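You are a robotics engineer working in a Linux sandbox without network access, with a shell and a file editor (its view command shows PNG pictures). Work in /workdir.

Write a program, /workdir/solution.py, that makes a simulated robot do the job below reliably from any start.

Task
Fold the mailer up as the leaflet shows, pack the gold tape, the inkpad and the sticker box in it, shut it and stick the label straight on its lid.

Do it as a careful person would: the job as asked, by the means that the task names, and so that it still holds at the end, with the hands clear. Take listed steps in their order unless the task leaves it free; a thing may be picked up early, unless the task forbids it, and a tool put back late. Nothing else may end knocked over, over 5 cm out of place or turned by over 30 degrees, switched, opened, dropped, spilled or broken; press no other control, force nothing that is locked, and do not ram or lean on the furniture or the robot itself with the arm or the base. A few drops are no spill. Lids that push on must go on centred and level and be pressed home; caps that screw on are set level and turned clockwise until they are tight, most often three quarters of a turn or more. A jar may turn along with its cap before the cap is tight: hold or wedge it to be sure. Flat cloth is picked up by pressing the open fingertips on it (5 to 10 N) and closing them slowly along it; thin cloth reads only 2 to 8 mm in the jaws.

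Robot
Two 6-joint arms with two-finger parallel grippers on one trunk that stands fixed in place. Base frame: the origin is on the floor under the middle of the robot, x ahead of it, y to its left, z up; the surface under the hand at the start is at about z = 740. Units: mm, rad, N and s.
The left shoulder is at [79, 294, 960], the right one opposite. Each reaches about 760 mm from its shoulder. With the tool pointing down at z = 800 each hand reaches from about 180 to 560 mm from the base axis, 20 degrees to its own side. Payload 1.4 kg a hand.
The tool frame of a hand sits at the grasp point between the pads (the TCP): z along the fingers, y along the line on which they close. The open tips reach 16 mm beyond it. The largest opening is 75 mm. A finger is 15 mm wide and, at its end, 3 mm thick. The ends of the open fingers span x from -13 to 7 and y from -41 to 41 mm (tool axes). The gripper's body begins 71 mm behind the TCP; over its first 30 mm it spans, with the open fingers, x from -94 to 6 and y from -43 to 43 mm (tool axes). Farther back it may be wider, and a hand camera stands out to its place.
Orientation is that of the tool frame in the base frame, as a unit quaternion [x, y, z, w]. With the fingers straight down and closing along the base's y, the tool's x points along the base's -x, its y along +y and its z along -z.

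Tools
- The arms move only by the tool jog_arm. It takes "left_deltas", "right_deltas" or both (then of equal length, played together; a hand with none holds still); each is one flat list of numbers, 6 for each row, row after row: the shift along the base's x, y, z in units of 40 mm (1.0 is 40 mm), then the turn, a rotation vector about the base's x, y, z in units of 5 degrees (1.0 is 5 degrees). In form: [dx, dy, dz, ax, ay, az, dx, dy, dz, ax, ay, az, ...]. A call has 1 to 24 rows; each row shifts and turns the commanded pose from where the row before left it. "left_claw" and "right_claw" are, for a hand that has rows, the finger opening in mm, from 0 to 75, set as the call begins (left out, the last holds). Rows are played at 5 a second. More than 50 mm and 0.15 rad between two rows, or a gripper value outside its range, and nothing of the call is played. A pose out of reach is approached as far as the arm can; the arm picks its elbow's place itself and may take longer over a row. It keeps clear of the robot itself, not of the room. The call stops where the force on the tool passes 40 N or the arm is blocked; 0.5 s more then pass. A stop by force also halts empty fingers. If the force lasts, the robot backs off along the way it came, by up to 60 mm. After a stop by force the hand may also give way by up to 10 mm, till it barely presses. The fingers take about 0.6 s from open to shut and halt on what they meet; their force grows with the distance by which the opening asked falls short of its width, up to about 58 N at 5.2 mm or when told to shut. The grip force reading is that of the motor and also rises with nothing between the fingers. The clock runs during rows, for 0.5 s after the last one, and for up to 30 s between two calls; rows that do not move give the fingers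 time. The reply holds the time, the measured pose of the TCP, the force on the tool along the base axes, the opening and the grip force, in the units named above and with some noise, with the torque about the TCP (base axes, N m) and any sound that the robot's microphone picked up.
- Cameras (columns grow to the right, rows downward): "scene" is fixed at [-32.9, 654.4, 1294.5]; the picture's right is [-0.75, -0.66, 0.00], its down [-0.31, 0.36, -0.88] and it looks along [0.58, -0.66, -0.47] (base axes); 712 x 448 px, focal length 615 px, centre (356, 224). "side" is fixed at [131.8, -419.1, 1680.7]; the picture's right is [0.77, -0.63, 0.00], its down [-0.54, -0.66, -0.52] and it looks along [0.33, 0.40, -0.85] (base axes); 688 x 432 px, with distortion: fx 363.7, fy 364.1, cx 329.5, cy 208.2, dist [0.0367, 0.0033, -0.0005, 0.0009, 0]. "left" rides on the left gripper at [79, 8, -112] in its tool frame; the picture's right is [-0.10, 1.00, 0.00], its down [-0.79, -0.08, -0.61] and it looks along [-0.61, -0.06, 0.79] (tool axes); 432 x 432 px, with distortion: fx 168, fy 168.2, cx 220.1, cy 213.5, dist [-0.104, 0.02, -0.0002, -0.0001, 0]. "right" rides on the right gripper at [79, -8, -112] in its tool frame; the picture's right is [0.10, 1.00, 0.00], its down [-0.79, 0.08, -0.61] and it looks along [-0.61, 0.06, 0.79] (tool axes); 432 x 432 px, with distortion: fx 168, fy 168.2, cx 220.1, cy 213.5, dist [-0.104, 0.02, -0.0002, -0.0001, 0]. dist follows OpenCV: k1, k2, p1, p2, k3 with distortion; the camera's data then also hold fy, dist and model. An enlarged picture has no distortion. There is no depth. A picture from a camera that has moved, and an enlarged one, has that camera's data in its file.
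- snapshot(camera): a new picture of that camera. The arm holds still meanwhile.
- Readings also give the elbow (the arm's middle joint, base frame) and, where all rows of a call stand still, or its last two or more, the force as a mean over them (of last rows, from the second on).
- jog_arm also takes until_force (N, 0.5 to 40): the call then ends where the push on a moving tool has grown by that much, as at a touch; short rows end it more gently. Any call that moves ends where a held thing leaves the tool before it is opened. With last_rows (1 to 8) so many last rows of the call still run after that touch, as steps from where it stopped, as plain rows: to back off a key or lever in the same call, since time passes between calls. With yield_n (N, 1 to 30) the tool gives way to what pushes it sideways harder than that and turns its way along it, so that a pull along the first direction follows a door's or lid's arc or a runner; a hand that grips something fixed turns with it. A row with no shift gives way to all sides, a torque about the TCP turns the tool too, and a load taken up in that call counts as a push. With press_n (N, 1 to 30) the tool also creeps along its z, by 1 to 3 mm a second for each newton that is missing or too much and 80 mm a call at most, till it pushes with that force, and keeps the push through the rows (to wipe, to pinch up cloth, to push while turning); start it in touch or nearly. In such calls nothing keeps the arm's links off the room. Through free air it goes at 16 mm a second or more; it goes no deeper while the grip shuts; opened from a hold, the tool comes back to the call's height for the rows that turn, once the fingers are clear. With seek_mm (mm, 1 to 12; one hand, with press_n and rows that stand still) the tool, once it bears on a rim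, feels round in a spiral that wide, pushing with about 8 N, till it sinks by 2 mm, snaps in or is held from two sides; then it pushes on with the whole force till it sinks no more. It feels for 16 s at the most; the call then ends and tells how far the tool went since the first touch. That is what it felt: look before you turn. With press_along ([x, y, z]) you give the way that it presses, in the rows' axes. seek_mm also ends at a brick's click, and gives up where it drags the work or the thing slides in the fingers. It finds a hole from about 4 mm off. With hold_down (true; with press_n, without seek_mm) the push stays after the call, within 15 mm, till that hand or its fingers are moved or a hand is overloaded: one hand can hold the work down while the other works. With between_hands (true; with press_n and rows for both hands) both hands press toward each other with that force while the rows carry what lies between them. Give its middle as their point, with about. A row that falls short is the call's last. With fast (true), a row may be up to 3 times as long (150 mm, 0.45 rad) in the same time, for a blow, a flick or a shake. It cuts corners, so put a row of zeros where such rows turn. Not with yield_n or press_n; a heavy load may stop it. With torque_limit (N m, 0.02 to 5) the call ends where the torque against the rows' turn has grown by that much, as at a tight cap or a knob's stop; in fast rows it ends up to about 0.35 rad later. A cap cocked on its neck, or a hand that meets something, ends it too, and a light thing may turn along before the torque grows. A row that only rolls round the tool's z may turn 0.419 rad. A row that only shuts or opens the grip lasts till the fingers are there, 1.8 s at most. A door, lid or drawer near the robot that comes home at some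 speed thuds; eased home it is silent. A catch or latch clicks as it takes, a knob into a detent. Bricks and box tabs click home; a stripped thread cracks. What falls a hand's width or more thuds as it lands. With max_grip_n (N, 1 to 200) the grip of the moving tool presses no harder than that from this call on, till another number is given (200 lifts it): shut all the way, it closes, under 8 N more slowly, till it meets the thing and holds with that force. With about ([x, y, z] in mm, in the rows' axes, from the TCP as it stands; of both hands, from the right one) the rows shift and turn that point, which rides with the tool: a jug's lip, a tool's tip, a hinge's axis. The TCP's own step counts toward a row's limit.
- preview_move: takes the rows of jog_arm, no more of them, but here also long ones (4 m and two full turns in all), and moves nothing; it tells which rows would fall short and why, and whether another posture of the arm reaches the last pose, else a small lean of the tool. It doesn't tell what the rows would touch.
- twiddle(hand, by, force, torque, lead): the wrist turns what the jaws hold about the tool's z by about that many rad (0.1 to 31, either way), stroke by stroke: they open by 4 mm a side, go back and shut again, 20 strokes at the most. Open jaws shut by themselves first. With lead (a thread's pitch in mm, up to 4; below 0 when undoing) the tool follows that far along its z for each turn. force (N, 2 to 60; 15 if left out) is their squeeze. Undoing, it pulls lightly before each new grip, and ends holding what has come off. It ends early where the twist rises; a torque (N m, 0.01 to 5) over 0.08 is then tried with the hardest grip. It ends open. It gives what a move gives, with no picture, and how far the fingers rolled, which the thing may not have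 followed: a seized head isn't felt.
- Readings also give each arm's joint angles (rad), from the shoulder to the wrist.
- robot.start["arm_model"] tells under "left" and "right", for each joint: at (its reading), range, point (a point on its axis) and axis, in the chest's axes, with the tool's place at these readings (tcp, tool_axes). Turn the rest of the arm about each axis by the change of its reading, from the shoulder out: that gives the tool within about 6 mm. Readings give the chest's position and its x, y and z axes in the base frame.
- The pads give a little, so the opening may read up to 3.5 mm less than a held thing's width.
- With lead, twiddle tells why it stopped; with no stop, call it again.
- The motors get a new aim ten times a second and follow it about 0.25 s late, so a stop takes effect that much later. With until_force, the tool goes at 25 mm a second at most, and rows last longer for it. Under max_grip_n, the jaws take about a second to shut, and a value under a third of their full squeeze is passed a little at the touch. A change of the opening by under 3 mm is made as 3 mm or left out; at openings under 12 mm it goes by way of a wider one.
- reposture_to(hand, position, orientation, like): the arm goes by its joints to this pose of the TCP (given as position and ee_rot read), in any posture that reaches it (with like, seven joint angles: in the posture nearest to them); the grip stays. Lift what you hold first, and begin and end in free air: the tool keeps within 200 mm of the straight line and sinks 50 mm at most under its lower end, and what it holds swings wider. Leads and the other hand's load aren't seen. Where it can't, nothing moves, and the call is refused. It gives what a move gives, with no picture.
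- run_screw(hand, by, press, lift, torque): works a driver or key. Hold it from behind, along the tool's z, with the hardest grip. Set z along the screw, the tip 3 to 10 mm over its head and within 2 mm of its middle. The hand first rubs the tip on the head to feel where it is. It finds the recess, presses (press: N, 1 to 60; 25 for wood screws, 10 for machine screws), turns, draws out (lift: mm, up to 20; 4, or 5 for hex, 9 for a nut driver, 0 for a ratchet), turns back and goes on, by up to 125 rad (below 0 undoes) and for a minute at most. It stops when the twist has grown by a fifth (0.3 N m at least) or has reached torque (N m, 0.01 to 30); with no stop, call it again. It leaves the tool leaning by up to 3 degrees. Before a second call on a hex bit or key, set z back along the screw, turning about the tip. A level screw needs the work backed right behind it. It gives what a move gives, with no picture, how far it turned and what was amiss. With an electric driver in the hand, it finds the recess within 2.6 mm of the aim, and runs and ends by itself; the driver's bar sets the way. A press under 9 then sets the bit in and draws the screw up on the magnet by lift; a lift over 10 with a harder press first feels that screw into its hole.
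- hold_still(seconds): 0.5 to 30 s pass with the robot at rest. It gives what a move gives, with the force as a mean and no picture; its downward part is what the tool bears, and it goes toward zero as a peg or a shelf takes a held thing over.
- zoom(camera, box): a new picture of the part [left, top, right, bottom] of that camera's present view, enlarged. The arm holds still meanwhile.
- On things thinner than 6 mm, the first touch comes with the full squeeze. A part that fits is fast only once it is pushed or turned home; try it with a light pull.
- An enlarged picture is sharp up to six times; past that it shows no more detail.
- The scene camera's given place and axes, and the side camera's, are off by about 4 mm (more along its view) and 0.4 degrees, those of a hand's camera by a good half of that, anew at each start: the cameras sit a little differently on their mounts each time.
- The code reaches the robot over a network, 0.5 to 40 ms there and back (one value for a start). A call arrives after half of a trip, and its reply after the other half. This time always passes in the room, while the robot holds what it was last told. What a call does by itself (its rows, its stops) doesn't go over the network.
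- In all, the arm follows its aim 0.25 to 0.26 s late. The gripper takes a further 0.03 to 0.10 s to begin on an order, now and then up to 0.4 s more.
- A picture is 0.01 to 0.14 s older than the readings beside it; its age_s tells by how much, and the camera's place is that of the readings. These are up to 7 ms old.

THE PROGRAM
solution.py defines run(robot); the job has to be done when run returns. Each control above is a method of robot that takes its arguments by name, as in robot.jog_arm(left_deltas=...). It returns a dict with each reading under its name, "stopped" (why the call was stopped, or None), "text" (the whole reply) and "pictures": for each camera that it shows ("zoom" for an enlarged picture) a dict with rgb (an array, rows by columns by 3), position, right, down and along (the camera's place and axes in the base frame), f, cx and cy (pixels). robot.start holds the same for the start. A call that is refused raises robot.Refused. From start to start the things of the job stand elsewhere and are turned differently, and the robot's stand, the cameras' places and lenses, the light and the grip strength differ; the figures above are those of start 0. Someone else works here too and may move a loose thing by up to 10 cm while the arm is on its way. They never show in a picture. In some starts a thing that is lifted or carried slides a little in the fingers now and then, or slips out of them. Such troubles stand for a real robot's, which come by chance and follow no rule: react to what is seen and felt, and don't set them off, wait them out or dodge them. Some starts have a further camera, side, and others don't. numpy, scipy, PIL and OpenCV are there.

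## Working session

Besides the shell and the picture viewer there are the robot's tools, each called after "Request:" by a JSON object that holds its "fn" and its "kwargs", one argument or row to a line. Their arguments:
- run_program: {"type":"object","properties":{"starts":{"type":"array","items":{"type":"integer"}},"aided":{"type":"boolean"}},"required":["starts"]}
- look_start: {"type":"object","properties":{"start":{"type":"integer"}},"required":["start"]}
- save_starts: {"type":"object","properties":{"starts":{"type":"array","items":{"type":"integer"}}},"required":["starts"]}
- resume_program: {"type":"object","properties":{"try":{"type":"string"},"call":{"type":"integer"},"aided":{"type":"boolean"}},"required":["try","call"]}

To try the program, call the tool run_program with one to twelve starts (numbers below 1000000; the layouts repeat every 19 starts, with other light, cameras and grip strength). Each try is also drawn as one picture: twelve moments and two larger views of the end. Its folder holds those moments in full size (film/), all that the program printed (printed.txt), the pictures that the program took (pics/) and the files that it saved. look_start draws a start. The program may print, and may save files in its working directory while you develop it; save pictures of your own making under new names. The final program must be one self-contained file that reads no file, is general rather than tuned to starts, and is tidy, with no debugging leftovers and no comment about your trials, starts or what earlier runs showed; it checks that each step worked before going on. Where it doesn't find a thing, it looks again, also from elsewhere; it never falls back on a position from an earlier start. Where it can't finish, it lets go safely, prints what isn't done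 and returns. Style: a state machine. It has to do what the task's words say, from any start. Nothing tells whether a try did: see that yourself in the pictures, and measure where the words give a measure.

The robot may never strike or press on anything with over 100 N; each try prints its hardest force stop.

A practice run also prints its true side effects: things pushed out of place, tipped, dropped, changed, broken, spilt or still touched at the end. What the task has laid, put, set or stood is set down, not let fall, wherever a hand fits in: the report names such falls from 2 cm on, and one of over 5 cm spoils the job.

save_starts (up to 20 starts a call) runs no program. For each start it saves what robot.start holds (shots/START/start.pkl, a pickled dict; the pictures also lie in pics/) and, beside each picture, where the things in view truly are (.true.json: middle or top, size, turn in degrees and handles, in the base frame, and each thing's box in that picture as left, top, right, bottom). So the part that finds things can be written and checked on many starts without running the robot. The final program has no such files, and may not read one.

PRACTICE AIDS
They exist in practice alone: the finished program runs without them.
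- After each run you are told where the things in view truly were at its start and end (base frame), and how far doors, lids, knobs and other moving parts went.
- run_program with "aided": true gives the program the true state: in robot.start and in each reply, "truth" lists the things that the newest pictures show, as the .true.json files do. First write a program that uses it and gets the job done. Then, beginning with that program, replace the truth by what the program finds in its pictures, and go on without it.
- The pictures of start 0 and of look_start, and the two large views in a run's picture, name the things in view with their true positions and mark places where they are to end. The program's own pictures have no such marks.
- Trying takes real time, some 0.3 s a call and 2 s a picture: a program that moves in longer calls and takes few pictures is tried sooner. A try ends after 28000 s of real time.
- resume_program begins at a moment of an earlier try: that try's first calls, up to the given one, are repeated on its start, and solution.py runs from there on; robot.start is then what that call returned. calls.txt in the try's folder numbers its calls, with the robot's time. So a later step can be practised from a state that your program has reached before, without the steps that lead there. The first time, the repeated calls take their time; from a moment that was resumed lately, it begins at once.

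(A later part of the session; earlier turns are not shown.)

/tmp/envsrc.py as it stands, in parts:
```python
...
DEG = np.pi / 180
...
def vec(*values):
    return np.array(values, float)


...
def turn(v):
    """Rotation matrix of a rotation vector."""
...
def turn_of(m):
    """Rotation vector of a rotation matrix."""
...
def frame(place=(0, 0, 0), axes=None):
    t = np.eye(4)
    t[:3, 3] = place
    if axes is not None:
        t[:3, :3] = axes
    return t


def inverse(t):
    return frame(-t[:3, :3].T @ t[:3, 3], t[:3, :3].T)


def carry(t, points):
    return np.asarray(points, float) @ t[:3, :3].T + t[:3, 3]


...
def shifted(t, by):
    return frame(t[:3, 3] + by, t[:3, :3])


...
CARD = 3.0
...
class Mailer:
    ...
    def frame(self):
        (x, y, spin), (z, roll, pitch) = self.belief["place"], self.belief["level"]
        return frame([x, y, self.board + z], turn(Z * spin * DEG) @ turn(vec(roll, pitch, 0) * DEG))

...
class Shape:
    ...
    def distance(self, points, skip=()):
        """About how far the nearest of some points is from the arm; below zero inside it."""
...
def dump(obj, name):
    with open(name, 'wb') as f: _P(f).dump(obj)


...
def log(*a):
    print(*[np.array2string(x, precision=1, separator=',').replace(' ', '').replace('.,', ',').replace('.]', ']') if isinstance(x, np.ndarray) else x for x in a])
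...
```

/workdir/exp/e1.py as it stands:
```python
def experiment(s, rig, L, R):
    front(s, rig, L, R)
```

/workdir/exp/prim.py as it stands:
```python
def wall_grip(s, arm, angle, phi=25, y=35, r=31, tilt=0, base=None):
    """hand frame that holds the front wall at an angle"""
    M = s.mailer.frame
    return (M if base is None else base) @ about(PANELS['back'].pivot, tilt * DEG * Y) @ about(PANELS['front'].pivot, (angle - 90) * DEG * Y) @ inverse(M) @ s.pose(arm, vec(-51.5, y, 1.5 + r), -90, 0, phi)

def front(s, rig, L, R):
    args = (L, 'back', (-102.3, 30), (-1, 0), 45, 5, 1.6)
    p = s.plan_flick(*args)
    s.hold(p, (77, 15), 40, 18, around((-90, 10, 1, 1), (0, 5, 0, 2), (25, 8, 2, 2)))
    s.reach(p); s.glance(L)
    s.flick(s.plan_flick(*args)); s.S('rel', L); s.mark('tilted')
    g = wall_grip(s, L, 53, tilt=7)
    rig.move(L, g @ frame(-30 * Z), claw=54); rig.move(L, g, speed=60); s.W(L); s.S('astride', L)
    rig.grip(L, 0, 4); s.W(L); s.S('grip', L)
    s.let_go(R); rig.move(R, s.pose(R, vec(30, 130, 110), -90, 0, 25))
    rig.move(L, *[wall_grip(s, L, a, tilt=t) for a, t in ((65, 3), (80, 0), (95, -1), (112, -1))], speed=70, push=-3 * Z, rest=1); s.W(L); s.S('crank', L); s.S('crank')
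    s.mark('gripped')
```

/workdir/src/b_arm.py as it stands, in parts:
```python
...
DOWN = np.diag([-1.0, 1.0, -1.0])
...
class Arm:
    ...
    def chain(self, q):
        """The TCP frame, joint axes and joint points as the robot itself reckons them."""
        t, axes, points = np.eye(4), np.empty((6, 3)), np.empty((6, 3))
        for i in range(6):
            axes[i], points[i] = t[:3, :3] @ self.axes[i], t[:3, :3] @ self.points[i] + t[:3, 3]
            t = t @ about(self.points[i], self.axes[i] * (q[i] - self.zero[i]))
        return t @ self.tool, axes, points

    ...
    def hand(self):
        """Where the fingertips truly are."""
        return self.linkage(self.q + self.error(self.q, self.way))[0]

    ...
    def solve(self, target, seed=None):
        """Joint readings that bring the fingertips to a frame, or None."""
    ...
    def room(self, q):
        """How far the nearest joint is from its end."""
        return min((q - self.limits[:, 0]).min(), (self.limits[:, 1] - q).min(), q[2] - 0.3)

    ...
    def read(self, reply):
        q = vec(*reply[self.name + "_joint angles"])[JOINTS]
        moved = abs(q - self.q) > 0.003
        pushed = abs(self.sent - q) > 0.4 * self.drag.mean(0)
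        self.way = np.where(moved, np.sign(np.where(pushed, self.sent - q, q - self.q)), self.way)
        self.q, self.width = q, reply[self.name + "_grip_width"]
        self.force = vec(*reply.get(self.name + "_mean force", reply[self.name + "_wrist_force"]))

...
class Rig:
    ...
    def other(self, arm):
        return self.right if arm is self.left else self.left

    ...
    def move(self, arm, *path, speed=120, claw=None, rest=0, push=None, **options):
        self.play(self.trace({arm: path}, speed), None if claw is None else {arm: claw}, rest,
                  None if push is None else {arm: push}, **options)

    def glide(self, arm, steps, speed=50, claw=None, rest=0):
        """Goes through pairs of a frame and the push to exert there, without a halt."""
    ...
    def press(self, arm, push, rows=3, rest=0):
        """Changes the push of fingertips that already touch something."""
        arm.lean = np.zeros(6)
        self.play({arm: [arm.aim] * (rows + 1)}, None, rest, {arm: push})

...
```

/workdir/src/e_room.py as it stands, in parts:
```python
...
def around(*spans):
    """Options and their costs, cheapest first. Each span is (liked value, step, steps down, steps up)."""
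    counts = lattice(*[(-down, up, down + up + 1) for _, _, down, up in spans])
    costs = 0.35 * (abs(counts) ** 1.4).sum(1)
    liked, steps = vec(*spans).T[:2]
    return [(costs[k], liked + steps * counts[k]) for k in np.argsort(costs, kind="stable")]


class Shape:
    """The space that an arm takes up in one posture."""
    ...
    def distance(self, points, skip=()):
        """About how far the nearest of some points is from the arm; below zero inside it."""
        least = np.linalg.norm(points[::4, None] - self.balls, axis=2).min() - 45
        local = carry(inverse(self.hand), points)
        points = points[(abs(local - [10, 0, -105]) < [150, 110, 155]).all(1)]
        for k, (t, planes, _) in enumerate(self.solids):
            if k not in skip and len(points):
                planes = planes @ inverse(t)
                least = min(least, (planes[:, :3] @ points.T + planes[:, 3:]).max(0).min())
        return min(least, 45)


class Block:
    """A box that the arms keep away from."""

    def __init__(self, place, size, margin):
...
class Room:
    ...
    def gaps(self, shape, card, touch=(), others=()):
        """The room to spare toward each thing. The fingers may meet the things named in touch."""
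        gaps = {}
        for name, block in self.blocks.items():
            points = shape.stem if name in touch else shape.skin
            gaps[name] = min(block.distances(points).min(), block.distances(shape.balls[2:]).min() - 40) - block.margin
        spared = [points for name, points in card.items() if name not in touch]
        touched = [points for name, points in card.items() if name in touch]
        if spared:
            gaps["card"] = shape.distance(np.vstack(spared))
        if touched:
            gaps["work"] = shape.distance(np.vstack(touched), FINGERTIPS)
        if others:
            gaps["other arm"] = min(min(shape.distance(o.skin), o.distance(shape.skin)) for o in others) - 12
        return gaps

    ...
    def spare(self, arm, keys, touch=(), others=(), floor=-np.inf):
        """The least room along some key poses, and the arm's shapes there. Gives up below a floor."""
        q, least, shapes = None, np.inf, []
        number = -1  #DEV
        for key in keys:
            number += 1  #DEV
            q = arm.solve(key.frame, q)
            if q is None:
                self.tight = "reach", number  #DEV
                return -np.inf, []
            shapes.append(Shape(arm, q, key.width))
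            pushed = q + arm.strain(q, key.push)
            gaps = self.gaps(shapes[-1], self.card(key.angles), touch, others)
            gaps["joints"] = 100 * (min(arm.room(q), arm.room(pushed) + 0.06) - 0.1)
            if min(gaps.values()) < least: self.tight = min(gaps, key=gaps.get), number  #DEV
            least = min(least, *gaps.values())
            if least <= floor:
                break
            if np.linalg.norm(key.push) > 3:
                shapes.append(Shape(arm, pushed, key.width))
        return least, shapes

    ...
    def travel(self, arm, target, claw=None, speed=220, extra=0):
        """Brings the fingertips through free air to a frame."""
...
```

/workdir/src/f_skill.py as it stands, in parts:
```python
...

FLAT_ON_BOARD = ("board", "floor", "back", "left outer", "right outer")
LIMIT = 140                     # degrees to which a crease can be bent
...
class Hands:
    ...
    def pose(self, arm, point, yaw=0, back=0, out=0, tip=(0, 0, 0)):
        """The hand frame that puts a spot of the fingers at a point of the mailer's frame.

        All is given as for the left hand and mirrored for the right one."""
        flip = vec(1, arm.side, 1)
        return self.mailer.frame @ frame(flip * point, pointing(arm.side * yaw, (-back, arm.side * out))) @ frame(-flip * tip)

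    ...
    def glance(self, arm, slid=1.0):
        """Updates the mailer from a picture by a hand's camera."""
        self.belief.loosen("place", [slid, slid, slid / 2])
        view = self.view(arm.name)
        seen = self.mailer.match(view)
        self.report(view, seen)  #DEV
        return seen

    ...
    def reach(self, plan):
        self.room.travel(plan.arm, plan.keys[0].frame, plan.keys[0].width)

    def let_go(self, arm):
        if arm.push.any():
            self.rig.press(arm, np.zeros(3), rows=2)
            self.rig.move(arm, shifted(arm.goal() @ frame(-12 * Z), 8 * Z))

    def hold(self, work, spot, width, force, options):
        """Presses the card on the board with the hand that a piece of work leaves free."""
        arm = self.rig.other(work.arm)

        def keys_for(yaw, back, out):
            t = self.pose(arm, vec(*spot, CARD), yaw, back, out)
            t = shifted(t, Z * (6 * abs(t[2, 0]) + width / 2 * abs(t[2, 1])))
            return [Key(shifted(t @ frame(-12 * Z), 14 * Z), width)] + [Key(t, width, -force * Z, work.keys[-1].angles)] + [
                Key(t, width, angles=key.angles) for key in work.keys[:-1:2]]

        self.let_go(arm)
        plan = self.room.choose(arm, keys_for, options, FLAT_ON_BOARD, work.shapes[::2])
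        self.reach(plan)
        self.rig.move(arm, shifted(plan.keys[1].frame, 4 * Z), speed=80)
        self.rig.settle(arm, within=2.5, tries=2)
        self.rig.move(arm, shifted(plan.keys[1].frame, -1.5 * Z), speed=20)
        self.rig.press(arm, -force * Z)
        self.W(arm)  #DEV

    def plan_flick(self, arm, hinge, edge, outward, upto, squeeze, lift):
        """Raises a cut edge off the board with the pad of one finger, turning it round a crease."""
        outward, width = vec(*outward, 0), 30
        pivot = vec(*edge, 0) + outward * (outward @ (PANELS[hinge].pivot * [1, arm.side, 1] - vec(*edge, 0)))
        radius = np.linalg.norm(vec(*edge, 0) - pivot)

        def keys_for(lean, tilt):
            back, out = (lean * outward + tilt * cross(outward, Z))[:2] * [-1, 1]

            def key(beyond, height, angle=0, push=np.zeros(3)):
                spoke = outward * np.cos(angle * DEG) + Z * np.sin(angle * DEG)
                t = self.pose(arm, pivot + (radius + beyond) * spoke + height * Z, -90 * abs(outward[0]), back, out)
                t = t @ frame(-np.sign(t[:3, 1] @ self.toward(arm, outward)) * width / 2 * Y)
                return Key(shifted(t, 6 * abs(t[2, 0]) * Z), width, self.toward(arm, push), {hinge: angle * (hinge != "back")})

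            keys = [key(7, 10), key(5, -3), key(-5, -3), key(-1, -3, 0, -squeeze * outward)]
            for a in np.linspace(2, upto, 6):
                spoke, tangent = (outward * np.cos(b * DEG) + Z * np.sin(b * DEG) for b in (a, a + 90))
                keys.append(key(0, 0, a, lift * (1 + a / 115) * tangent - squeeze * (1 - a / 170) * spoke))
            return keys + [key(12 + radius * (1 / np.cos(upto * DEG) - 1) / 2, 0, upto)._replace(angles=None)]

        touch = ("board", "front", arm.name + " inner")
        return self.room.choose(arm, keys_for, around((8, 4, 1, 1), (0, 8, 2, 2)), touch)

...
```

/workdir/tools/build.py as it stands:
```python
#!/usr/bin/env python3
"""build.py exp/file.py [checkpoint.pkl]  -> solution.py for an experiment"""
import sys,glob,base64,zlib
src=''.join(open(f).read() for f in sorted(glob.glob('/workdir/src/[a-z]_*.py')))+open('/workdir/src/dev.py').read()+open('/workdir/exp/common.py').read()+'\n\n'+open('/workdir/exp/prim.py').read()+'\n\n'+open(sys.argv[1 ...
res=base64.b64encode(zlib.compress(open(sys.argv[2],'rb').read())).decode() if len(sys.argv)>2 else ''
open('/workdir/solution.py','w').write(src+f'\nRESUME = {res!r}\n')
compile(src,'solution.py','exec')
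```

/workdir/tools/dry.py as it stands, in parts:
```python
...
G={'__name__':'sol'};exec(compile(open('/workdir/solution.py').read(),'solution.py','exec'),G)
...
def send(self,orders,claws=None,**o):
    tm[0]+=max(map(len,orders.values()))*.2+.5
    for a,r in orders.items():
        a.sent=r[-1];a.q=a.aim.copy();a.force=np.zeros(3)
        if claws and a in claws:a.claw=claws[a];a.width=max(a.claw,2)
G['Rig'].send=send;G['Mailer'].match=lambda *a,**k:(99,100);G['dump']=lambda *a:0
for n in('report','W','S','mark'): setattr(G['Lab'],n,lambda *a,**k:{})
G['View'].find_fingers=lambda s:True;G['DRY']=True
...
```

Request:
{"fn": "run_program", "kwargs": {
  "starts": [3],
  "aided": true
}}

```text
start 3: the program ran to its end; ended at 31 s after 23 calls; force stops 0; side effects: swap box front is still touched; swap box back is still touched; picture: runs/027_start3/film.png
truly, at the start (base frame, mm): mailer middle [411.0, 23.0, 753.0], turned -89.0 degrees; gold tape middle [512.0, 368.0, 760.0], turned -58.0 degrees; mailer inside top [415.0, 23.0, 755.0], turned -89.0 degrees; inkpad middle [635.0, 299.0, 760.0], turned -61.0 degrees; sticker box middle [556.0, 181.0, 760.0], turned 89.0 degrees; label middle [520.0, -266.0, 827.0], turned -89.0 degrees; mailer right front ear middle [337.0, -88.0, 753.0], turned to -0.0 degrees (shut 90.0, open 0.0); mailer front wall middle [334.0, 21.0, 753.0], turned to 0.0 degrees (shut 90.0, open 0.0); mailer right outer wall middle [413.0, -94.0, 753.0], turned to 0.0 degrees (shut 90.0, open 0.0); mailer right wall top middle [413.0, -123.0, 753.0], turned to -0.0 degrees (shut 90.0, open 0.0); mailer right inner wall middle [414.0, -151.0, 753.0], turned to -0.0 degrees (shut 90.0, open 0.0); mailer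 left front ear middle [334.0, 131.0, 753.0], turned to -0.0 degrees (shut 90.0, open 0.0); mailer right back ear middle [488.0, -86.0, 753.0], turned to 0.0 degrees (shut 90.0, open 0.0); mailer back wall middle [488.0, 24.0, 753.0], turned to -0.0 degrees (shut 90.0, open 0.0); blue project board middle [484.0, 24.0, 746.0], turned -89.0 degrees; mailer left outer wall middle [409.0, 139.0, 753.0], turned to 0.0 degrees (shut 90.0, open 0.0)
truly, at the end (base frame, mm): mailer middle [413.0, 23.0, 767.0], turned -89.0 degrees; gold tape middle [512.0, 368.0, 760.0], turned -58.0 degrees; mailer inside top [417.0, 23.0, 767.0], turned -89.0 degrees; inkpad middle [635.0, 299.0, 760.0], turned -61.0 degrees; sticker box middle [556.0, 181.0, 760.0], turned 89.0 degrees; label middle [520.0, -266.0, 827.0], turned -89.0 degrees; mailer back wall middle [489.0, 24.0, 755.0], turned to 8.7 degrees (shut 90.0, open 0.0); blue project board middle [484.0, 24.0, 746.0], turned -89.0 degrees; mailer front wall middle [338.0, 22.0, 783.0], turned to 2.3 degrees (shut 90.0, open 0.0); mailer lid middle [564.0, 25.0, 753.0], turned to 3.1 degrees (shut 90.0, open 0.0); mailer left front ear middle [337.0, 131.0, 783.0], turned to -0.0 degrees (shut 90.0, open 0.0); mailer right back ear middle [489.0, -86.0, 755.0], turned to 0.1 degrees (shut 90.0, open 0.0); mailer right lid wing middle [566.0, -73.0, 754.0], turned to 0.2 degrees (shut 90.0, open 0.0); mailer right outer wall middle [414.0, -94.0, 767.0], turned to 0.0 degrees (shut 90.0, open 0.0); mailer left outer wall middle [411.0, 139.0, 767.0], turned to -0.0 degrees (shut 90.0, open 0.0); mailer left back ear middle [485.0, 133.0, 755.0], turned to 0.0 degrees (shut 90.0, open 0.0)
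truly, parts that move: mailer right front ear turns from 90 (shut) to 0 (open) degrees: -0 at the start, -0 to -0 on the way, -0 at the end; mailer front wall turns from 90 (shut) to 0 (open) degrees: 0 at the start, 0 to 2.3 on the way, 2.3 at the end; mailer right outer wall turns from 90 (shut) to 0 (open) degrees: 0 at the start, 0 to 0 on the way, 0 at the end; mailer right wall top turns from 90 (shut) to 0 (open) degrees: -0 at the start, -0 to -0 on the way, -0 at the end; mailer right inner wall turns from 90 (shut) to 0 (open) degrees: -0 at the start, -0 to -0 on the way, -0 at the end; mailer left front ear turns from 90 (shut) to 0 (open) degrees: -0 at the start, -0 to -0 on the way, -0 at the end; mailer right back ear turns from 90 (shut) to 0 (open) degrees: 0 at the start, 0 to 0.1 on the way, 0.1 at the end; mailer back wall turns from 90 (shut) to 0 (open) degrees: -0 at the start, -0 to 8.7 on the way, 8.7 at the end
#3 saw left (174, 181)  err [-0,-0,0.1]
#5 saw right (168, 178)  err [-0.1,-0,-0]
#7 saw left (286, 300)  err [-0.1,-0,0.1]
#8 saw right (286, 302)  err [-0.1,-0,-0]
#10 saw left (298, 307)  err [-0.1,-0,-0]
#11 saw right (296, 308)  err [-0.1,-0,-0]
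CHECKPOINT cal 11 t 11.0
plan l [8,0] room 6 table 3
plan r [-80,0,33] room 4 card 6
     r [76.1,-18.9,5.5] miss [-0.9,-3.9,-1.2] F [-2,-0,16] w 39.8
#17 saw left (88, 94)  err [-0.1,-0.1,-0]
plan l [8,0] room 6 table 3
     l [-95.5,32,1.4] miss [-3,1.9,2.4] F [-1,-1,8] w 30.4
     l [-92.3,32.8,1.8] miss [-9.9,2.8,2.7] F [-3,2,4] w 30.4
   ! 23 left hand out of reach, approached as far as the arm can: row 10 (row 10: the arm would meet the other arm; short by 7.0 mm and 0.0 rad)
<run_path>.Trouble: a move was stopped: out of reach [('experiment', 1282), ('front', 1272), ('flick', 1090), ('follow', 1030), ('glide', 404), ('play', 389), ('send', 352)]
```

```bash
cd /workdir; python3 - <<'E'
s=open('tools/dry.py').read()
s=s.replace("    for a,r in orders.items():\n","""    for a,r in orders.items():
        S=G['Shape'];o=self.other(a);O=[S(o,o.sent,o.claw),S(o,o.aim,o.claw)]
        d=np.array([[min(x.distance(y.skin),y.distance(x.skin)) for y in O] for x in [S(a,q,a.claw) for q in r[::2]]])
        if d.min()<int(os.environ.get('NEAR',14)): print('    near other',a.name,d.min(0).round(),'row',d.min(1).argmin()*2,'of',len(r))
""")
open('tools/dry.py','w').write(s)
E
NEAR=44 tools/dry.py 3; ls runs/027_start3/film | tail -3
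```

```text
    near other left [45. 32.] row 14 of 17
    near other right [32. 33.] row 10 of 17
    near other left [33. 36.] row 2 of 11
    near other right [38. 35.] row 2 of 11
plan l [8,0] room 6 table 3
plan r [-80,0,33] room 4 card 1
    near other left [34. 27.] row 8 of 16
plan l [8,0] room 6 table 3
    near other left [ 2. 18.] row 18 of 19
    near other left [18. 27.] row 0 of 4
dry done 42 s; cpu 1
09_29s.png
10_31s.png
11_31s.png
```

View /workdir/runs/027_start3/film.png

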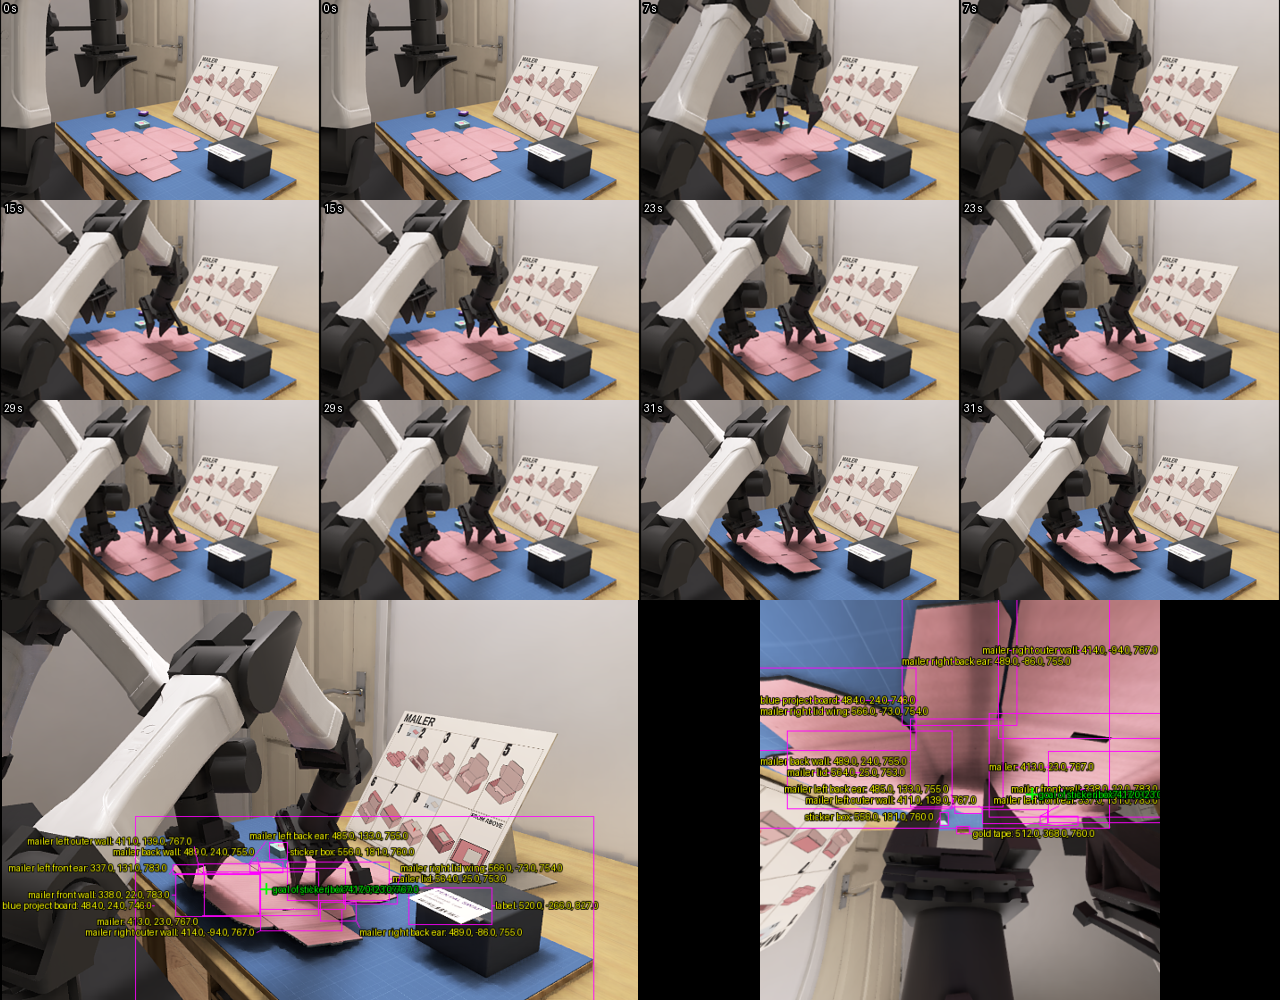

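```bash
cd /workdir; python3 - <<'E'
s=open('src/e_room.py').read()
s=s.replace('''        return min(least, 45)
''','''        return min(least, 45)

    def apart(self, other):
        links = np.linalg.norm(self.balls[:, None] - other.balls, axis=2).min() - 105
        return min(self.distance(other.skin), other.distance(self.skin), links) - 12
''')
s=s.replace("min(min(shape.distance(o.skin), o.distance(shape.skin)) for o in others) - 12","min(map(shape.apart, others))")
s=s.replace('''            if min(gaps.values()) < least: self''','''            if np.linalg.norm(key.push) > 2:
                shapes.append(Shape(arm, pushed, key.width))
                gaps["aim"] = min(map(shapes[-1].apart, others), default=np.inf)
            if min(gaps.values()) < least: self''')
s=s.replace('''            if np.linalg.norm(key.push) > 3:
                shapes.append(Shape(arm, pushed, key.width))
''','')
open('src/e_room.py','w').write(s)
s=open('src/f_skill.py').read()
s=s.replace('''        def keys_for(yaw, back, out):
            t = self.pose(arm, vec(*spot, CARD), yaw, back, out)
            t = shifted(t, Z * (6 * abs(t[2, 0]) + width / 2 * abs(t[2, 1])))
''','''        def keys_for(x, y, yaw, tilt):
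            t = self.pose(arm, vec(x, y, CARD + 6 * abs(np.sin(tilt * DEG))), yaw) @ frame(axes=turn(-tilt * DEG * Y))
''').replace("def hold(self, work, spot, width, force, options)","def hold(self, work, width, force, options)").replace("work.shapes[::2]","work.shapes")
s=s.replace("around((8, 4, 1, 1), (0, 8, 2, 2)), touch)","around((8, 4, 1, 1), (tilt, 8, 2, 2)), touch)").replace("upto, squeeze, lift):","upto, squeeze, lift, tilt):")
open('src/f_skill.py','w').write(s)
s=open('exp/prim.py').read()
s=s.replace("(-102.3, 30), (-1, 0), 45, 5, 1.6)","(-102.3, 50), (-1, 0), 45, 4.5, 1.6, 12)").replace("s.hold(p, (77, 15), 40, 18, around((-90, 10, 1, 1), (0, 5, 0, 2), (25, 8, 2, 2)))","s.hold(p, 70, 20, around((97, 1, 0, 0), (0, 15, 2, 3), (-90, 10, 2, 2), (25, 6, 2, 2)))").replace("y=35, r=31","y=45, r=31")
open('exp/prim.py','w').write(s)
E
sed -i 's/FLAT_ON_BOARD = ("board", "floor", "back", /FLAT_ON_BOARD = ("board", "floor", "back", "lid", /' src/f_skill.py
tools/build.py exp/e1.py runs/027_start3/ck_cal.pkl && tools/dry.py 3
```

```text
plan l [8,12] room 6 table 3
plan r [97,0,-90,25] room 11 aim 1
plan l [8,12] room 6 table 3
dry done 32 s; cpu 0
```

Request:
{"fn": "resume_program", "kwargs": {
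  "try": "027_start3",
  "call": 11,
  "aided": true
}}

```text
start 3: the program ran to its end; ended at 49 s after 28 calls; force stops 0; side effects: none; picture: runs/028_start3/film.png
truly, at the start (base frame, mm): mailer middle [411.0, 23.0, 753.0], turned -89.0 degrees; gold tape middle [512.0, 368.0, 760.0], turned -58.0 degrees; mailer inside top [415.0, 23.0, 755.0], turned -89.0 degrees; inkpad middle [635.0, 299.0, 760.0], turned -61.0 degrees; sticker box middle [556.0, 181.0, 760.0], turned 89.0 degrees; label middle [520.0, -266.0, 827.0], turned -89.0 degrees; mailer right front ear middle [337.0, -88.0, 753.0], turned to -0.0 degrees (shut 90.0, open 0.0); mailer front wall middle [334.0, 21.0, 753.0], turned to 0.0 degrees (shut 90.0, open 0.0); mailer right outer wall middle [413.0, -94.0, 753.0], turned to 0.0 degrees (shut 90.0, open 0.0); mailer right wall top middle [413.0, -123.0, 753.0], turned to -0.0 degrees (shut 90.0, open 0.0); mailer right inner wall middle [414.0, -151.0, 753.0], turned to -0.0 degrees (shut 90.0, open 0.0); mailer left front ear middle [334.0, 131.0, 753.0], turned to -0.0 degrees (shut 90.0, open 0.0); mailer right back ear middle [488.0, -86.0, 753.0], turned to 0.0 degrees (shut 90.0, open 0.0); mailer back wall middle [488.0, 24.0, 753.0], turned to -0.0 degrees (shut 90.0, open 0.0); blue project board middle [484.0, 24.0, 746.0], turned -89.0 degrees; mailer left outer wall middle [409.0, 139.0, 753.0], turned to 0.0 degrees (shut 90.0, open 0.0)
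truly, at the end (base frame, mm): mailer middle [411.0, 23.0, 753.0], turned -89.0 degrees; gold tape middle [512.0, 368.0, 760.0], turned -58.0 degrees; mailer inside top [415.0, 23.0, 755.0], turned -89.0 degrees; inkpad middle [635.0, 299.0, 760.0], turned -61.0 degrees; sticker box middle [556.0, 181.0, 760.0], turned 89.0 degrees; label middle [520.0, -266.0, 827.0], turned -89.0 degrees; mailer left front ear middle [334.0, 131.0, 754.0], turned to -0.0 degrees (shut 90.0, open 0.0); mailer left outer wall middle [409.0, 139.0, 754.0], turned to 0.5 degrees (shut 90.0, open 0.0); mailer front wall middle [335.0, 21.0, 754.0], turned to 0.7 degrees (shut 90.0, open 0.0); mailer left wall top middle [409.0, 168.0, 754.0], turned to -0.0 degrees (shut 90.0, open 0.0); mailer right wall top middle [414.0, -123.0, 754.0], turned to -0.0 degrees (shut 90.0, open 0.0); mailer right outer wall middle [413.0, -94.0, 754.0], turned to 0.5 degrees (shut 90.0, open 0.0); mailer left inner wall middle [409.0, 196.0, 754.0], turned to -0.0 degrees (shut 90.0, open 0.0); mailer right inner wall middle [414.0, -151.0, 754.0], turned to -0.0 degrees (shut 90.0, open 0.0); mailer left back ear middle [485.0, 133.0, 754.0], turned to 0.0 degrees (shut 90.0, open 0.0); blue project board middle [484.0, 24.0, 746.0], turned -89.0 degrees
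truly, parts that move: mailer right front ear turns from 90 (shut) to 0 (open) degrees: -0 at the start, -0 to -0 on the way, -0 at the end; mailer front wall turns from 90 (shut) to 0 (open) degrees: 0 at the start, 0 to 0.7 on the way, 0.7 at the end; mailer right outer wall turns from 90 (shut) to 0 (open) degrees: 0 at the start, 0 to 0.5 on the way, 0.5 at the end; mailer right wall top turns from 90 (shut) to 0 (open) degrees: -0 at the start, -0 to -0 on the way, -0 at the end; mailer right inner wall turns from 90 (shut) to 0 (open) degrees: -0 at the start, -0 to -0 on the way, -0 at the end; mailer left front ear turns from 90 (shut) to 0 (open) degrees: -0 at the start, -0 to -0 on the way, -0 at the end; mailer right back ear turns from 90 (shut) to 0 (open) degrees: 0 at the start, 0 to 0 on the way, 0 at the end; mailer back wall turns from 90 (shut) to 0 (open) degrees: -0 at the start, -0 to -0 on the way, -0 at the end
plan l [8,12] room 6 table 3
plan r [97,0,-90,25] room 11 aim 1
     r [93.9,-4.1,1.2] miss [-3.1,-4.1,-2.9] F [-0,0,18] w 70.0
#19 saw left (113, 118)  err [0.1,0,-0.1]
plan l [8,12] room 6 table 3
     l [-95.7,52.9,3] miss [-3.2,2.6,2.7] F [-0,1,9] w 30.4
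     l [-94,54.1,2.7] miss [-11.6,3.9,2.4] F [-5,2,7] w 30.4
     l [-18.8,46.1,118] miss [23.6,-4.2,5.9] F [-3,2,-0] w 30.4
#26 flicked  [411,23,753,1,0]
     l [-68.8,52.2,144.9] miss [4.6,2,1.8] F [2,-1,0] w 30.4
#28 rel  [411,23,753,1,0]
CHECKPOINT tilted 28 t 36.1
     l [-68.1,46.7,38.2] miss [-1.9,1.7,-2.7] F [-2,1,2] w 54.2
#31 astride  [411,23,753,1,0]
     l [-67.4,46.4,38.5] miss [-1.2,1.4,-2.4] F [-2,1,1] w 0.0
#33 grip  [411,23,753,1,0]
     l [-41.1,50.5,21.5] miss [-0.7,5.5,-7.1] F [-2,1,0] w 0.0
#38 crank  [411,23,753,1,0]
#39 crank  [411,23,753,1,0]
CHECKPOINT gripped 39 t 49.2
```

```bash
cd /workdir; cat > exp/e2.py <<'E'
def trial(s, rig, L, lean, tilt, sq, lift=1.2, down=-3, w=30):
    Mx = s.mailer.frame[:3, 0]
    def f(b, z):
        t = s.pose(L, vec(-102.3 - b, 50, z), -90, lean, tilt) @ frame(w / 2 * Y); return shifted(t, 6 * abs(t[2, 0]) * Z)
    rig.move(L, f(9, 18), f(8, 6), claw=w, push=0 * Z)
    rig.move(L, f(5, down), speed=30); rig.move(L, f(-5, down), speed=30)
    rig.glide(L, [(f(-1, down), sq * Mx), (f(-1, down), sq * Mx)], 40, rest=1); p = carry(inverse(s.mailer.frame) @ L.hand(), -w / 2 * Y); F = L.force
    rig.glide(L, [(f(0, 4), sq * Mx + lift * .5 * Z), (f(1, 16), sq * Mx + lift * Z)], 30, rest=1); q = carry(inverse(s.mailer.frame) @ L.hand(), -w / 2 * Y)
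    log(lean, tilt, sq, down, 'OK ' if q[0] < -97 else 'bad', p[[0, 2]], q[[0, 2]].round(), F[[0, 2]].round())
def experiment(s, rig, L, R):
    p = s.plan_flick(L, 'back', (-102.3, 50), (-1, 0), 45, 4.5, 1.6, 12)
    s.hold(p, 70, 20, around((97, 1, 0, 0), (0, 15, 2, 3), (-90, 10, 2, 2), (25, 6, 2, 2)))
    s.reach(p); s.glance(L)
    for lean in (-4, 2, 8, 16):
        for tilt in (-16, -8, 0, 8, 16):
            trial(s, rig, L, lean, tilt, 4.5)
    s.S('end', L)
E
tools/build.py exp/e2.py runs/027_start3/ck_cal.pkl
```

```text
(no output)
```

Request:
{"fn": "resume_program", "kwargs": {
  "try": "027_start3",
  "call": 11,
  "aided": true
}}

```text
start 3: the program ran to its end; ended at 26 s after 9 calls; force stops 0; side effects: swap box back is still touched; swap box lid is still touched; picture: runs/029_start3/film.png
truly, at the start (base frame, mm): mailer middle [411.0, 23.0, 753.0], turned -89.0 degrees; gold tape middle [512.0, 368.0, 760.0], turned -58.0 degrees; mailer inside top [415.0, 23.0, 755.0], turned -89.0 degrees; inkpad middle [635.0, 299.0, 760.0], turned -61.0 degrees; sticker box middle [556.0, 181.0, 760.0], turned 89.0 degrees; label middle [520.0, -266.0, 827.0], turned -89.0 degrees; mailer right front ear middle [337.0, -88.0, 753.0], turned to -0.0 degrees (shut 90.0, open 0.0); mailer front wall middle [334.0, 21.0, 753.0], turned to 0.0 degrees (shut 90.0, open 0.0); mailer right outer wall middle [413.0, -94.0, 753.0], turned to 0.0 degrees (shut 90.0, open 0.0); mailer right wall top middle [413.0, -123.0, 753.0], turned to -0.0 degrees (shut 90.0, open 0.0); mailer right inner wall middle [414.0, -151.0, 753.0], turned to -0.0 degrees (shut 90.0, open 0.0); mailer left front ear middle [334.0, 131.0, 753.0],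 turned to -0.0 degrees (shut 90.0, open 0.0); mailer right back ear middle [488.0, -86.0, 753.0], turned to 0.0 degrees (shut 90.0, open 0.0); mailer back wall middle [488.0, 24.0, 753.0], turned to -0.0 degrees (shut 90.0, open 0.0); blue project board middle [484.0, 24.0, 746.0], turned -89.0 degrees; mailer left outer wall middle [409.0, 139.0, 753.0], turned to 0.0 degrees (shut 90.0, open 0.0)
truly, at the end (base frame, mm): mailer middle [411.0, 23.0, 753.0], turned -89.0 degrees; gold tape middle [512.0, 368.0, 760.0], turned -58.0 degrees; mailer inside top [415.0, 23.0, 755.0], turned -89.0 degrees; inkpad middle [635.0, 299.0, 760.0], turned -61.0 degrees; sticker box middle [556.0, 181.0, 760.0], turned 89.0 degrees; label middle [520.0, -266.0, 827.0], turned -89.0 degrees; mailer back wall middle [488.0, 24.0, 753.0], turned to -0.0 degrees (shut 90.0, open 0.0); blue project board middle [484.0, 24.0, 746.0], turned -89.0 degrees; mailer front wall middle [334.0, 21.0, 754.0], turned to -0.0 degrees (shut 90.0, open 0.0); mailer lid middle [564.0, 25.0, 753.0], turned to 0.0 degrees (shut 90.0, open 0.0); mailer left front ear middle [334.0, 131.0, 754.0], turned to -0.0 degrees (shut 90.0, open 0.0); mailer right back ear middle [489.0, -86.0, 753.0], turned to 0.0 degrees (shut 90.0, open 0.0); mailer right lid wing middle [566.0, -73.0, 753.0], turned to 0.0 degrees (shut 90.0, open 0.0); mailer left outer wall middle [409.0, 139.0, 753.0], turned to -0.0 degrees (shut 90.0, open 0.0); mailer left back ear middle [485.0, 133.0, 753.0], turned to 0.0 degrees (shut 90.0, open 0.0); mailer left lid wing middle [563.0, 123.0, 753.0], turned to 0.0 degrees (shut 90.0, open 0.0)
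truly, parts that move: mailer right front ear turns from 90 (shut) to 0 (open) degrees: -0 at the start, -0 to -0 on the way, -0 at the end; mailer front wall turns from 90 (shut) to 0 (open) degrees: 0 at the start, 0 to 0 on the way, -0 at the end; mailer right outer wall turns from 90 (shut) to 0 (open) degrees: 0 at the start, 0 to 0 on the way, 0 at the end; mailer right wall top turns from 90 (shut) to 0 (open) degrees: -0 at the start, -0 to -0 on the way, -0 at the end; mailer right inner wall turns from 90 (shut) to 0 (open) degrees: -0 at the start, -0 to -0 on the way, -0 at the end; mailer left front ear turns from 90 (shut) to 0 (open) degrees: -0 at the start, -0 to -0 on the way, -0 at the end; mailer right back ear turns from 90 (shut) to 0 (open) degrees: 0 at the start, 0 to 0 on the way, 0 at the end; mailer back wall turns from 90 (shut) to 0 (open) degrees: -0 at the start, -0 to -0 on the way, -0 at the end
plan l [8,12] room 6 table 3
plan r [97,0,-90,25] room 11 aim 1
     r [94,-4,0.9] miss [-2.9,-4,-3.1] F [-0,-1,18] w 70.0
#19 saw left (110, 115)  err [0.3,0,-0]
   ! 20 left hand out of reach, approached as far as the arm can: row 4 (row 4: the arm would meet the other arm; short by 1.0 mm and 0.105 rad)
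<run_path>.Trouble: a move was stopped: out of reach [('experiment', 1300), ('trial', 1289), ('move', 392), ('play', 389), ('send', 352)]
```

```bash
cd /workdir; python3 - <<'E'
s=open('exp/e2.py').read()
s=s.replace("(-4, 2, 8, 16)","(16, 8, 2, -4)").replace("for tilt in (-16, -8, 0, 8, 16):","for tilt in (-10, -5, 0, 5, 12)[(lean < 5) + (lean < 0):]:").replace("(97, 1, 0, 0), (0, 15, 2, 3)","(97, 1, 0, 0), (30, 15, 2, 3)")
open('exp/e2.py','w').write(s)
E
tools/build.py exp/e2.py runs/027_start3/ck_cal.pkl
```

```text
(no output)
```

Request:
{"fn": "resume_program", "kwargs": {
  "try": "027_start3",
  "call": 11,
  "aided": true
}}

```text
start 3: the program ran to its end; ended at 70 s after 43 calls; force stops 0; side effects: swap box front is still touched; swap box back is still touched; swap box lid is still touched; picture: runs/030_start3/film.png
truly, at the start (base frame, mm): mailer middle [411.0, 23.0, 753.0], turned -89.0 degrees; gold tape middle [512.0, 368.0, 760.0], turned -58.0 degrees; mailer inside top [415.0, 23.0, 755.0], turned -89.0 degrees; inkpad middle [635.0, 299.0, 760.0], turned -61.0 degrees; sticker box middle [556.0, 181.0, 760.0], turned 89.0 degrees; label middle [520.0, -266.0, 827.0], turned -89.0 degrees; mailer right front ear middle [337.0, -88.0, 753.0], turned to -0.0 degrees (shut 90.0, open 0.0); mailer front wall middle [334.0, 21.0, 753.0], turned to 0.0 degrees (shut 90.0, open 0.0); mailer right outer wall middle [413.0, -94.0, 753.0], turned to 0.0 degrees (shut 90.0, open 0.0); mailer right wall top middle [413.0, -123.0, 753.0], turned to -0.0 degrees (shut 90.0, open 0.0); mailer right inner wall middle [414.0, -151.0, 753.0], turned to -0.0 degrees (shut 90.0, open 0.0); mailer left front ear middle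 [334.0, 131.0, 753.0], turned to -0.0 degrees (shut 90.0, open 0.0); mailer right back ear middle [488.0, -86.0, 753.0], turned to 0.0 degrees (shut 90.0, open 0.0); mailer back wall middle [488.0, 24.0, 753.0], turned to -0.0 degrees (shut 90.0, open 0.0); blue project board middle [484.0, 24.0, 746.0], turned -89.0 degrees; mailer left outer wall middle [409.0, 139.0, 753.0], turned to 0.0 degrees (shut 90.0, open 0.0)
truly, at the end (base frame, mm): mailer middle [412.0, 22.0, 755.0], turned -89.0 degrees; gold tape middle [512.0, 368.0, 760.0], turned -58.0 degrees; mailer inside top [416.0, 22.0, 756.0], turned -89.0 degrees; inkpad middle [635.0, 299.0, 760.0], turned -61.0 degrees; sticker box middle [556.0, 181.0, 760.0], turned 89.0 degrees; label middle [520.0, -266.0, 827.0], turned -89.0 degrees; mailer back wall middle [489.0, 24.0, 753.0], turned to 1.8 degrees (shut 90.0, open 0.0); blue project board middle [484.0, 24.0, 746.0], turned -89.0 degrees; mailer front wall middle [335.0, 21.0, 758.0], turned to 0.4 degrees (shut 90.0, open 0.0); mailer left front ear middle [334.0, 131.0, 758.0], turned to -0.0 degrees (shut 90.0, open 0.0); mailer lid middle [564.0, 25.0, 753.0], turned to 0.0 degrees (shut 90.0, open 0.0); mailer right back ear middle [489.0, -86.0, 753.0], turned to 0.0 degrees (shut 90.0, open 0.0); mailer right lid wing middle [567.0, -73.0, 753.0], turned to 0.1 degrees (shut 90.0, open 0.0); mailer left outer wall middle [410.0, 139.0, 755.0], turned to 0.8 degrees (shut 90.0, open 0.0); mailer right outer wall middle [414.0, -94.0, 755.0], turned to 0.8 degrees (shut 90.0, open 0.0); mailer left wall top middle [409.0, 168.0, 756.0], turned to -0.0 degrees (shut 90.0, open 0.0)
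truly, parts that move: mailer right front ear turns from 90 (shut) to 0 (open) degrees: -0 at the start, -0 to -0 on the way, -0 at the end; mailer front wall turns from 90 (shut) to 0 (open) degrees: 0 at the start, 0 to 1.3 on the way, 0.4 at the end; mailer right outer wall turns from 90 (shut) to 0 (open) degrees: 0 at the start, 0 to 0.8 on the way, 0.8 at the end; mailer right wall top turns from 90 (shut) to 0 (open) degrees: -0 at the start, -0 to -0 on the way, -0 at the end; mailer right inner wall turns from 90 (shut) to 0 (open) degrees: -0 at the start, -0 to -0 on the way, -0 at the end; mailer left front ear turns from 90 (shut) to 0 (open) degrees: -0 at the start, -0 to -0 on the way, -0 at the end; mailer right back ear turns from 90 (shut) to 0 (open) degrees: 0 at the start, 0 to 0 on the way, 0 at the end; mailer back wall turns from 90 (shut) to 0 (open) degrees: -0 at the start, -0 to 4.7 on the way, 1.8 at the end
plan l [8,12] room 6 table 3
plan r [97,30,-90,25] room 12 table 1
     r [95,-33.4,3.4] miss [-2,-3.4,-0.7] F [-2,-1,17] w 70.0
#19 saw left (116, 127)  err [-0.3,0,-0.1]
16 -10 4.5 -3 OK  [-100.6,3.9] [-100,16] [-2,4]
16 -5 4.5 -3 OK  [-100.1,3.5] [-101,16] [-3,4]
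16 0 4.5 -3 OK  [-99.9,2.6] [-99,16] [-2,2]
16 5 4.5 -3 OK  [-99.7,2.8] [-100,16] [-2,4]
16 12 4.5 -3 OK  [-100,3.2] [-99,17] [-3,2]
8 -10 4.5 -3 OK  [-100.5,3] [-100,13] [-1,2]
   ! 54 left hand out of reach, approached as far as the arm can: row 4 (row 4: the arm would meet the other arm; short by 5.0 mm and 0.0 rad)
<run_path>.Trouble: a move was stopped: out of reach [('experiment', 1300), ('trial', 1292), ('glide', 404), ('play', 389), ('send', 352)]
```

```bash
cd /workdir
cat > exp/e3.py <<'E'
def experiment(s, rig, L, R):
    rng = np.random.default_rng(0); out = []
    s.room.travel(L, frame([300, 330, 900], DOWN), claw=30)
    for x, y, yaw, back, o, f in ((97, 10, -90, 0, 25, 20), (0, 50, -90, 0, 30, 20), (-20, 40, 0, 10, 25, 0), (-40, 40, -40, 25, 10, 0), (20, 40, 60, 10, 20, 0)):
        s.let_go(R)
        s.room.travel(R, s.pose(R, vec(x, y, 35), yaw, back, o), claw=50)
        if f: rig.move(R, s.pose(R, vec(x, y, 5), yaw, back, o), speed=40); rig.press(R, -f * Z)
        O = Shape(R, R.q, 50); n = 0
        while n < 130:
            t = s.pose(L, vec(rng.uniform(-110, 100), rng.uniform(0, 130), rng.uniform(10, 130)), rng.uniform(-150, 70), rng.uniform(-25, 40), rng.uniform(-25, 35))
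            q = L.solve(t)
            if q is None or not -30 < Shape(L, q, 30).apart(O) < 25: continue
            a, b = L.chain(L.sent)[0], L.chain(q)[0]
            r = s.robot.preview_move(left_deltas=[float(v) for v in np.r_[(b[:3, 3] - a[:3, 3]) / 40, turn_of(b[:3, :3] @ a[:3, :3].T) / (5 * DEG)]])
            out.append((q, R.q.copy(), R.sent.copy(), r['text'])); n += 1
    dump((s, out), 'probe.pkl')
    print('resync test'); L.sent = L.sent + .03
    r = s.robot.jog_arm(left_deltas=[0, 0, .2, 0, 0, 0, 0, 0, -.3, 0, 0, 0, .2, .2, .2, 0, 0, 0], until_force=.5)
E
tools/build.py exp/e3.py runs/027_start3/ck_cal.pkl
```

```text
(no output)
```

Request:
{"fn": "resume_program", "kwargs": {
  "try": "027_start3",
  "call": 11,
  "aided": true
}}

```text
start 3: the program ran to its end; ended at 48 s after 665 calls; force stops 0; side effects: none; picture: runs/031_start3/film.png
truly, at the start (base frame, mm): mailer middle [411.0, 23.0, 753.0], turned -89.0 degrees; gold tape middle [512.0, 368.0, 760.0], turned -58.0 degrees; mailer inside top [415.0, 23.0, 755.0], turned -89.0 degrees; inkpad middle [635.0, 299.0, 760.0], turned -61.0 degrees; sticker box middle [556.0, 181.0, 760.0], turned 89.0 degrees; label middle [520.0, -266.0, 827.0], turned -89.0 degrees; mailer right front ear middle [337.0, -88.0, 753.0], turned to -0.0 degrees (shut 90.0, open 0.0); mailer front wall middle [334.0, 21.0, 753.0], turned to 0.0 degrees (shut 90.0, open 0.0); mailer right outer wall middle [413.0, -94.0, 753.0], turned to 0.0 degrees (shut 90.0, open 0.0); mailer right wall top middle [413.0, -123.0, 753.0], turned to -0.0 degrees (shut 90.0, open 0.0); mailer right inner wall middle [414.0, -151.0, 753.0], turned to -0.0 degrees (shut 90.0, open 0.0); mailer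 left front ear middle [334.0, 131.0, 753.0], turned to -0.0 degrees (shut 90.0, open 0.0); mailer right back ear middle [488.0, -86.0, 753.0], turned to 0.0 degrees (shut 90.0, open 0.0); mailer back wall middle [488.0, 24.0, 753.0], turned to -0.0 degrees (shut 90.0, open 0.0); blue project board middle [484.0, 24.0, 746.0], turned -89.0 degrees; mailer left outer wall middle [409.0, 139.0, 753.0], turned to 0.0 degrees (shut 90.0, open 0.0)
truly, at the end (base frame, mm): mailer middle [411.0, 23.0, 753.0], turned -89.0 degrees; gold tape middle [512.0, 368.0, 760.0], turned -58.0 degrees; mailer inside top [415.0, 23.0, 755.0], turned -89.0 degrees; inkpad middle [635.0, 299.0, 760.0], turned -61.0 degrees; sticker box middle [556.0, 181.0, 760.0], turned 89.0 degrees; label middle [520.0, -266.0, 827.0], turned -89.0 degrees; mailer right outer wall middle [413.0, -94.0, 753.0], turned to 0.0 degrees (shut 90.0, open 0.0); mailer back wall middle [488.0, 24.0, 753.0], turned to -0.0 degrees (shut 90.0, open 0.0); blue project board middle [484.0, 24.0, 746.0], turned -89.0 degrees; mailer right back ear middle [488.0, -86.0, 754.0], turned to 0.0 degrees (shut 90.0, open 0.0); mailer right wall top middle [413.0, -123.0, 753.0], turned to -0.0 degrees (shut 90.0, open 0.0); mailer front wall middle [334.0, 21.0, 753.0], turned to 0.0 degrees (shut 90.0, open 0.0); mailer right front ear middle [337.0, -88.0, 753.0], turned to 0.0 degrees (shut 90.0, open 0.0); mailer right inner wall middle [414.0, -151.0, 753.0], turned to -0.0 degrees (shut 90.0, open 0.0); mailer lid middle [564.0, 25.0, 753.0], turned to 0.0 degrees (shut 90.0, open 0.0); mailer right lid wing middle [566.0, -73.0, 753.0], turned to 0.0 degrees (shut 90.0, open 0.0)
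truly, parts that move: mailer right front ear turns from 90 (shut) to 0 (open) degrees: -0 at the start, -0 to -0 on the way, 0 at the end; mailer front wall turns from 90 (shut) to 0 (open) degrees: 0 at the start, 0 to 0 on the way, 0 at the end; mailer right outer wall turns from 90 (shut) to 0 (open) degrees: 0 at the start, 0 to 0 on the way, 0 at the end; mailer right wall top turns from 90 (shut) to 0 (open) degrees: -0 at the start, -0 to -0 on the way, -0 at the end; mailer right inner wall turns from 90 (shut) to 0 (open) degrees: -0 at the start, -0 to -0 on the way, -0 at the end; mailer left front ear turns from 90 (shut) to 0 (open) degrees: -0 at the start, -0 to -0 on the way, -0 at the end; mailer right back ear turns from 90 (shut) to 0 (open) degrees: 0 at the start, 0 to 0 on the way, 0 at the end; mailer back wall turns from 90 (shut) to 0 (open) degrees: -0 at the start, -0 to -0 on the way, -0 at the end
resync test
   ! 676 stopped in row 2 (left hand): the force on the tool changed by as much as was asked; the commanded pose now lies on the row's line, as far along as the tool got
```

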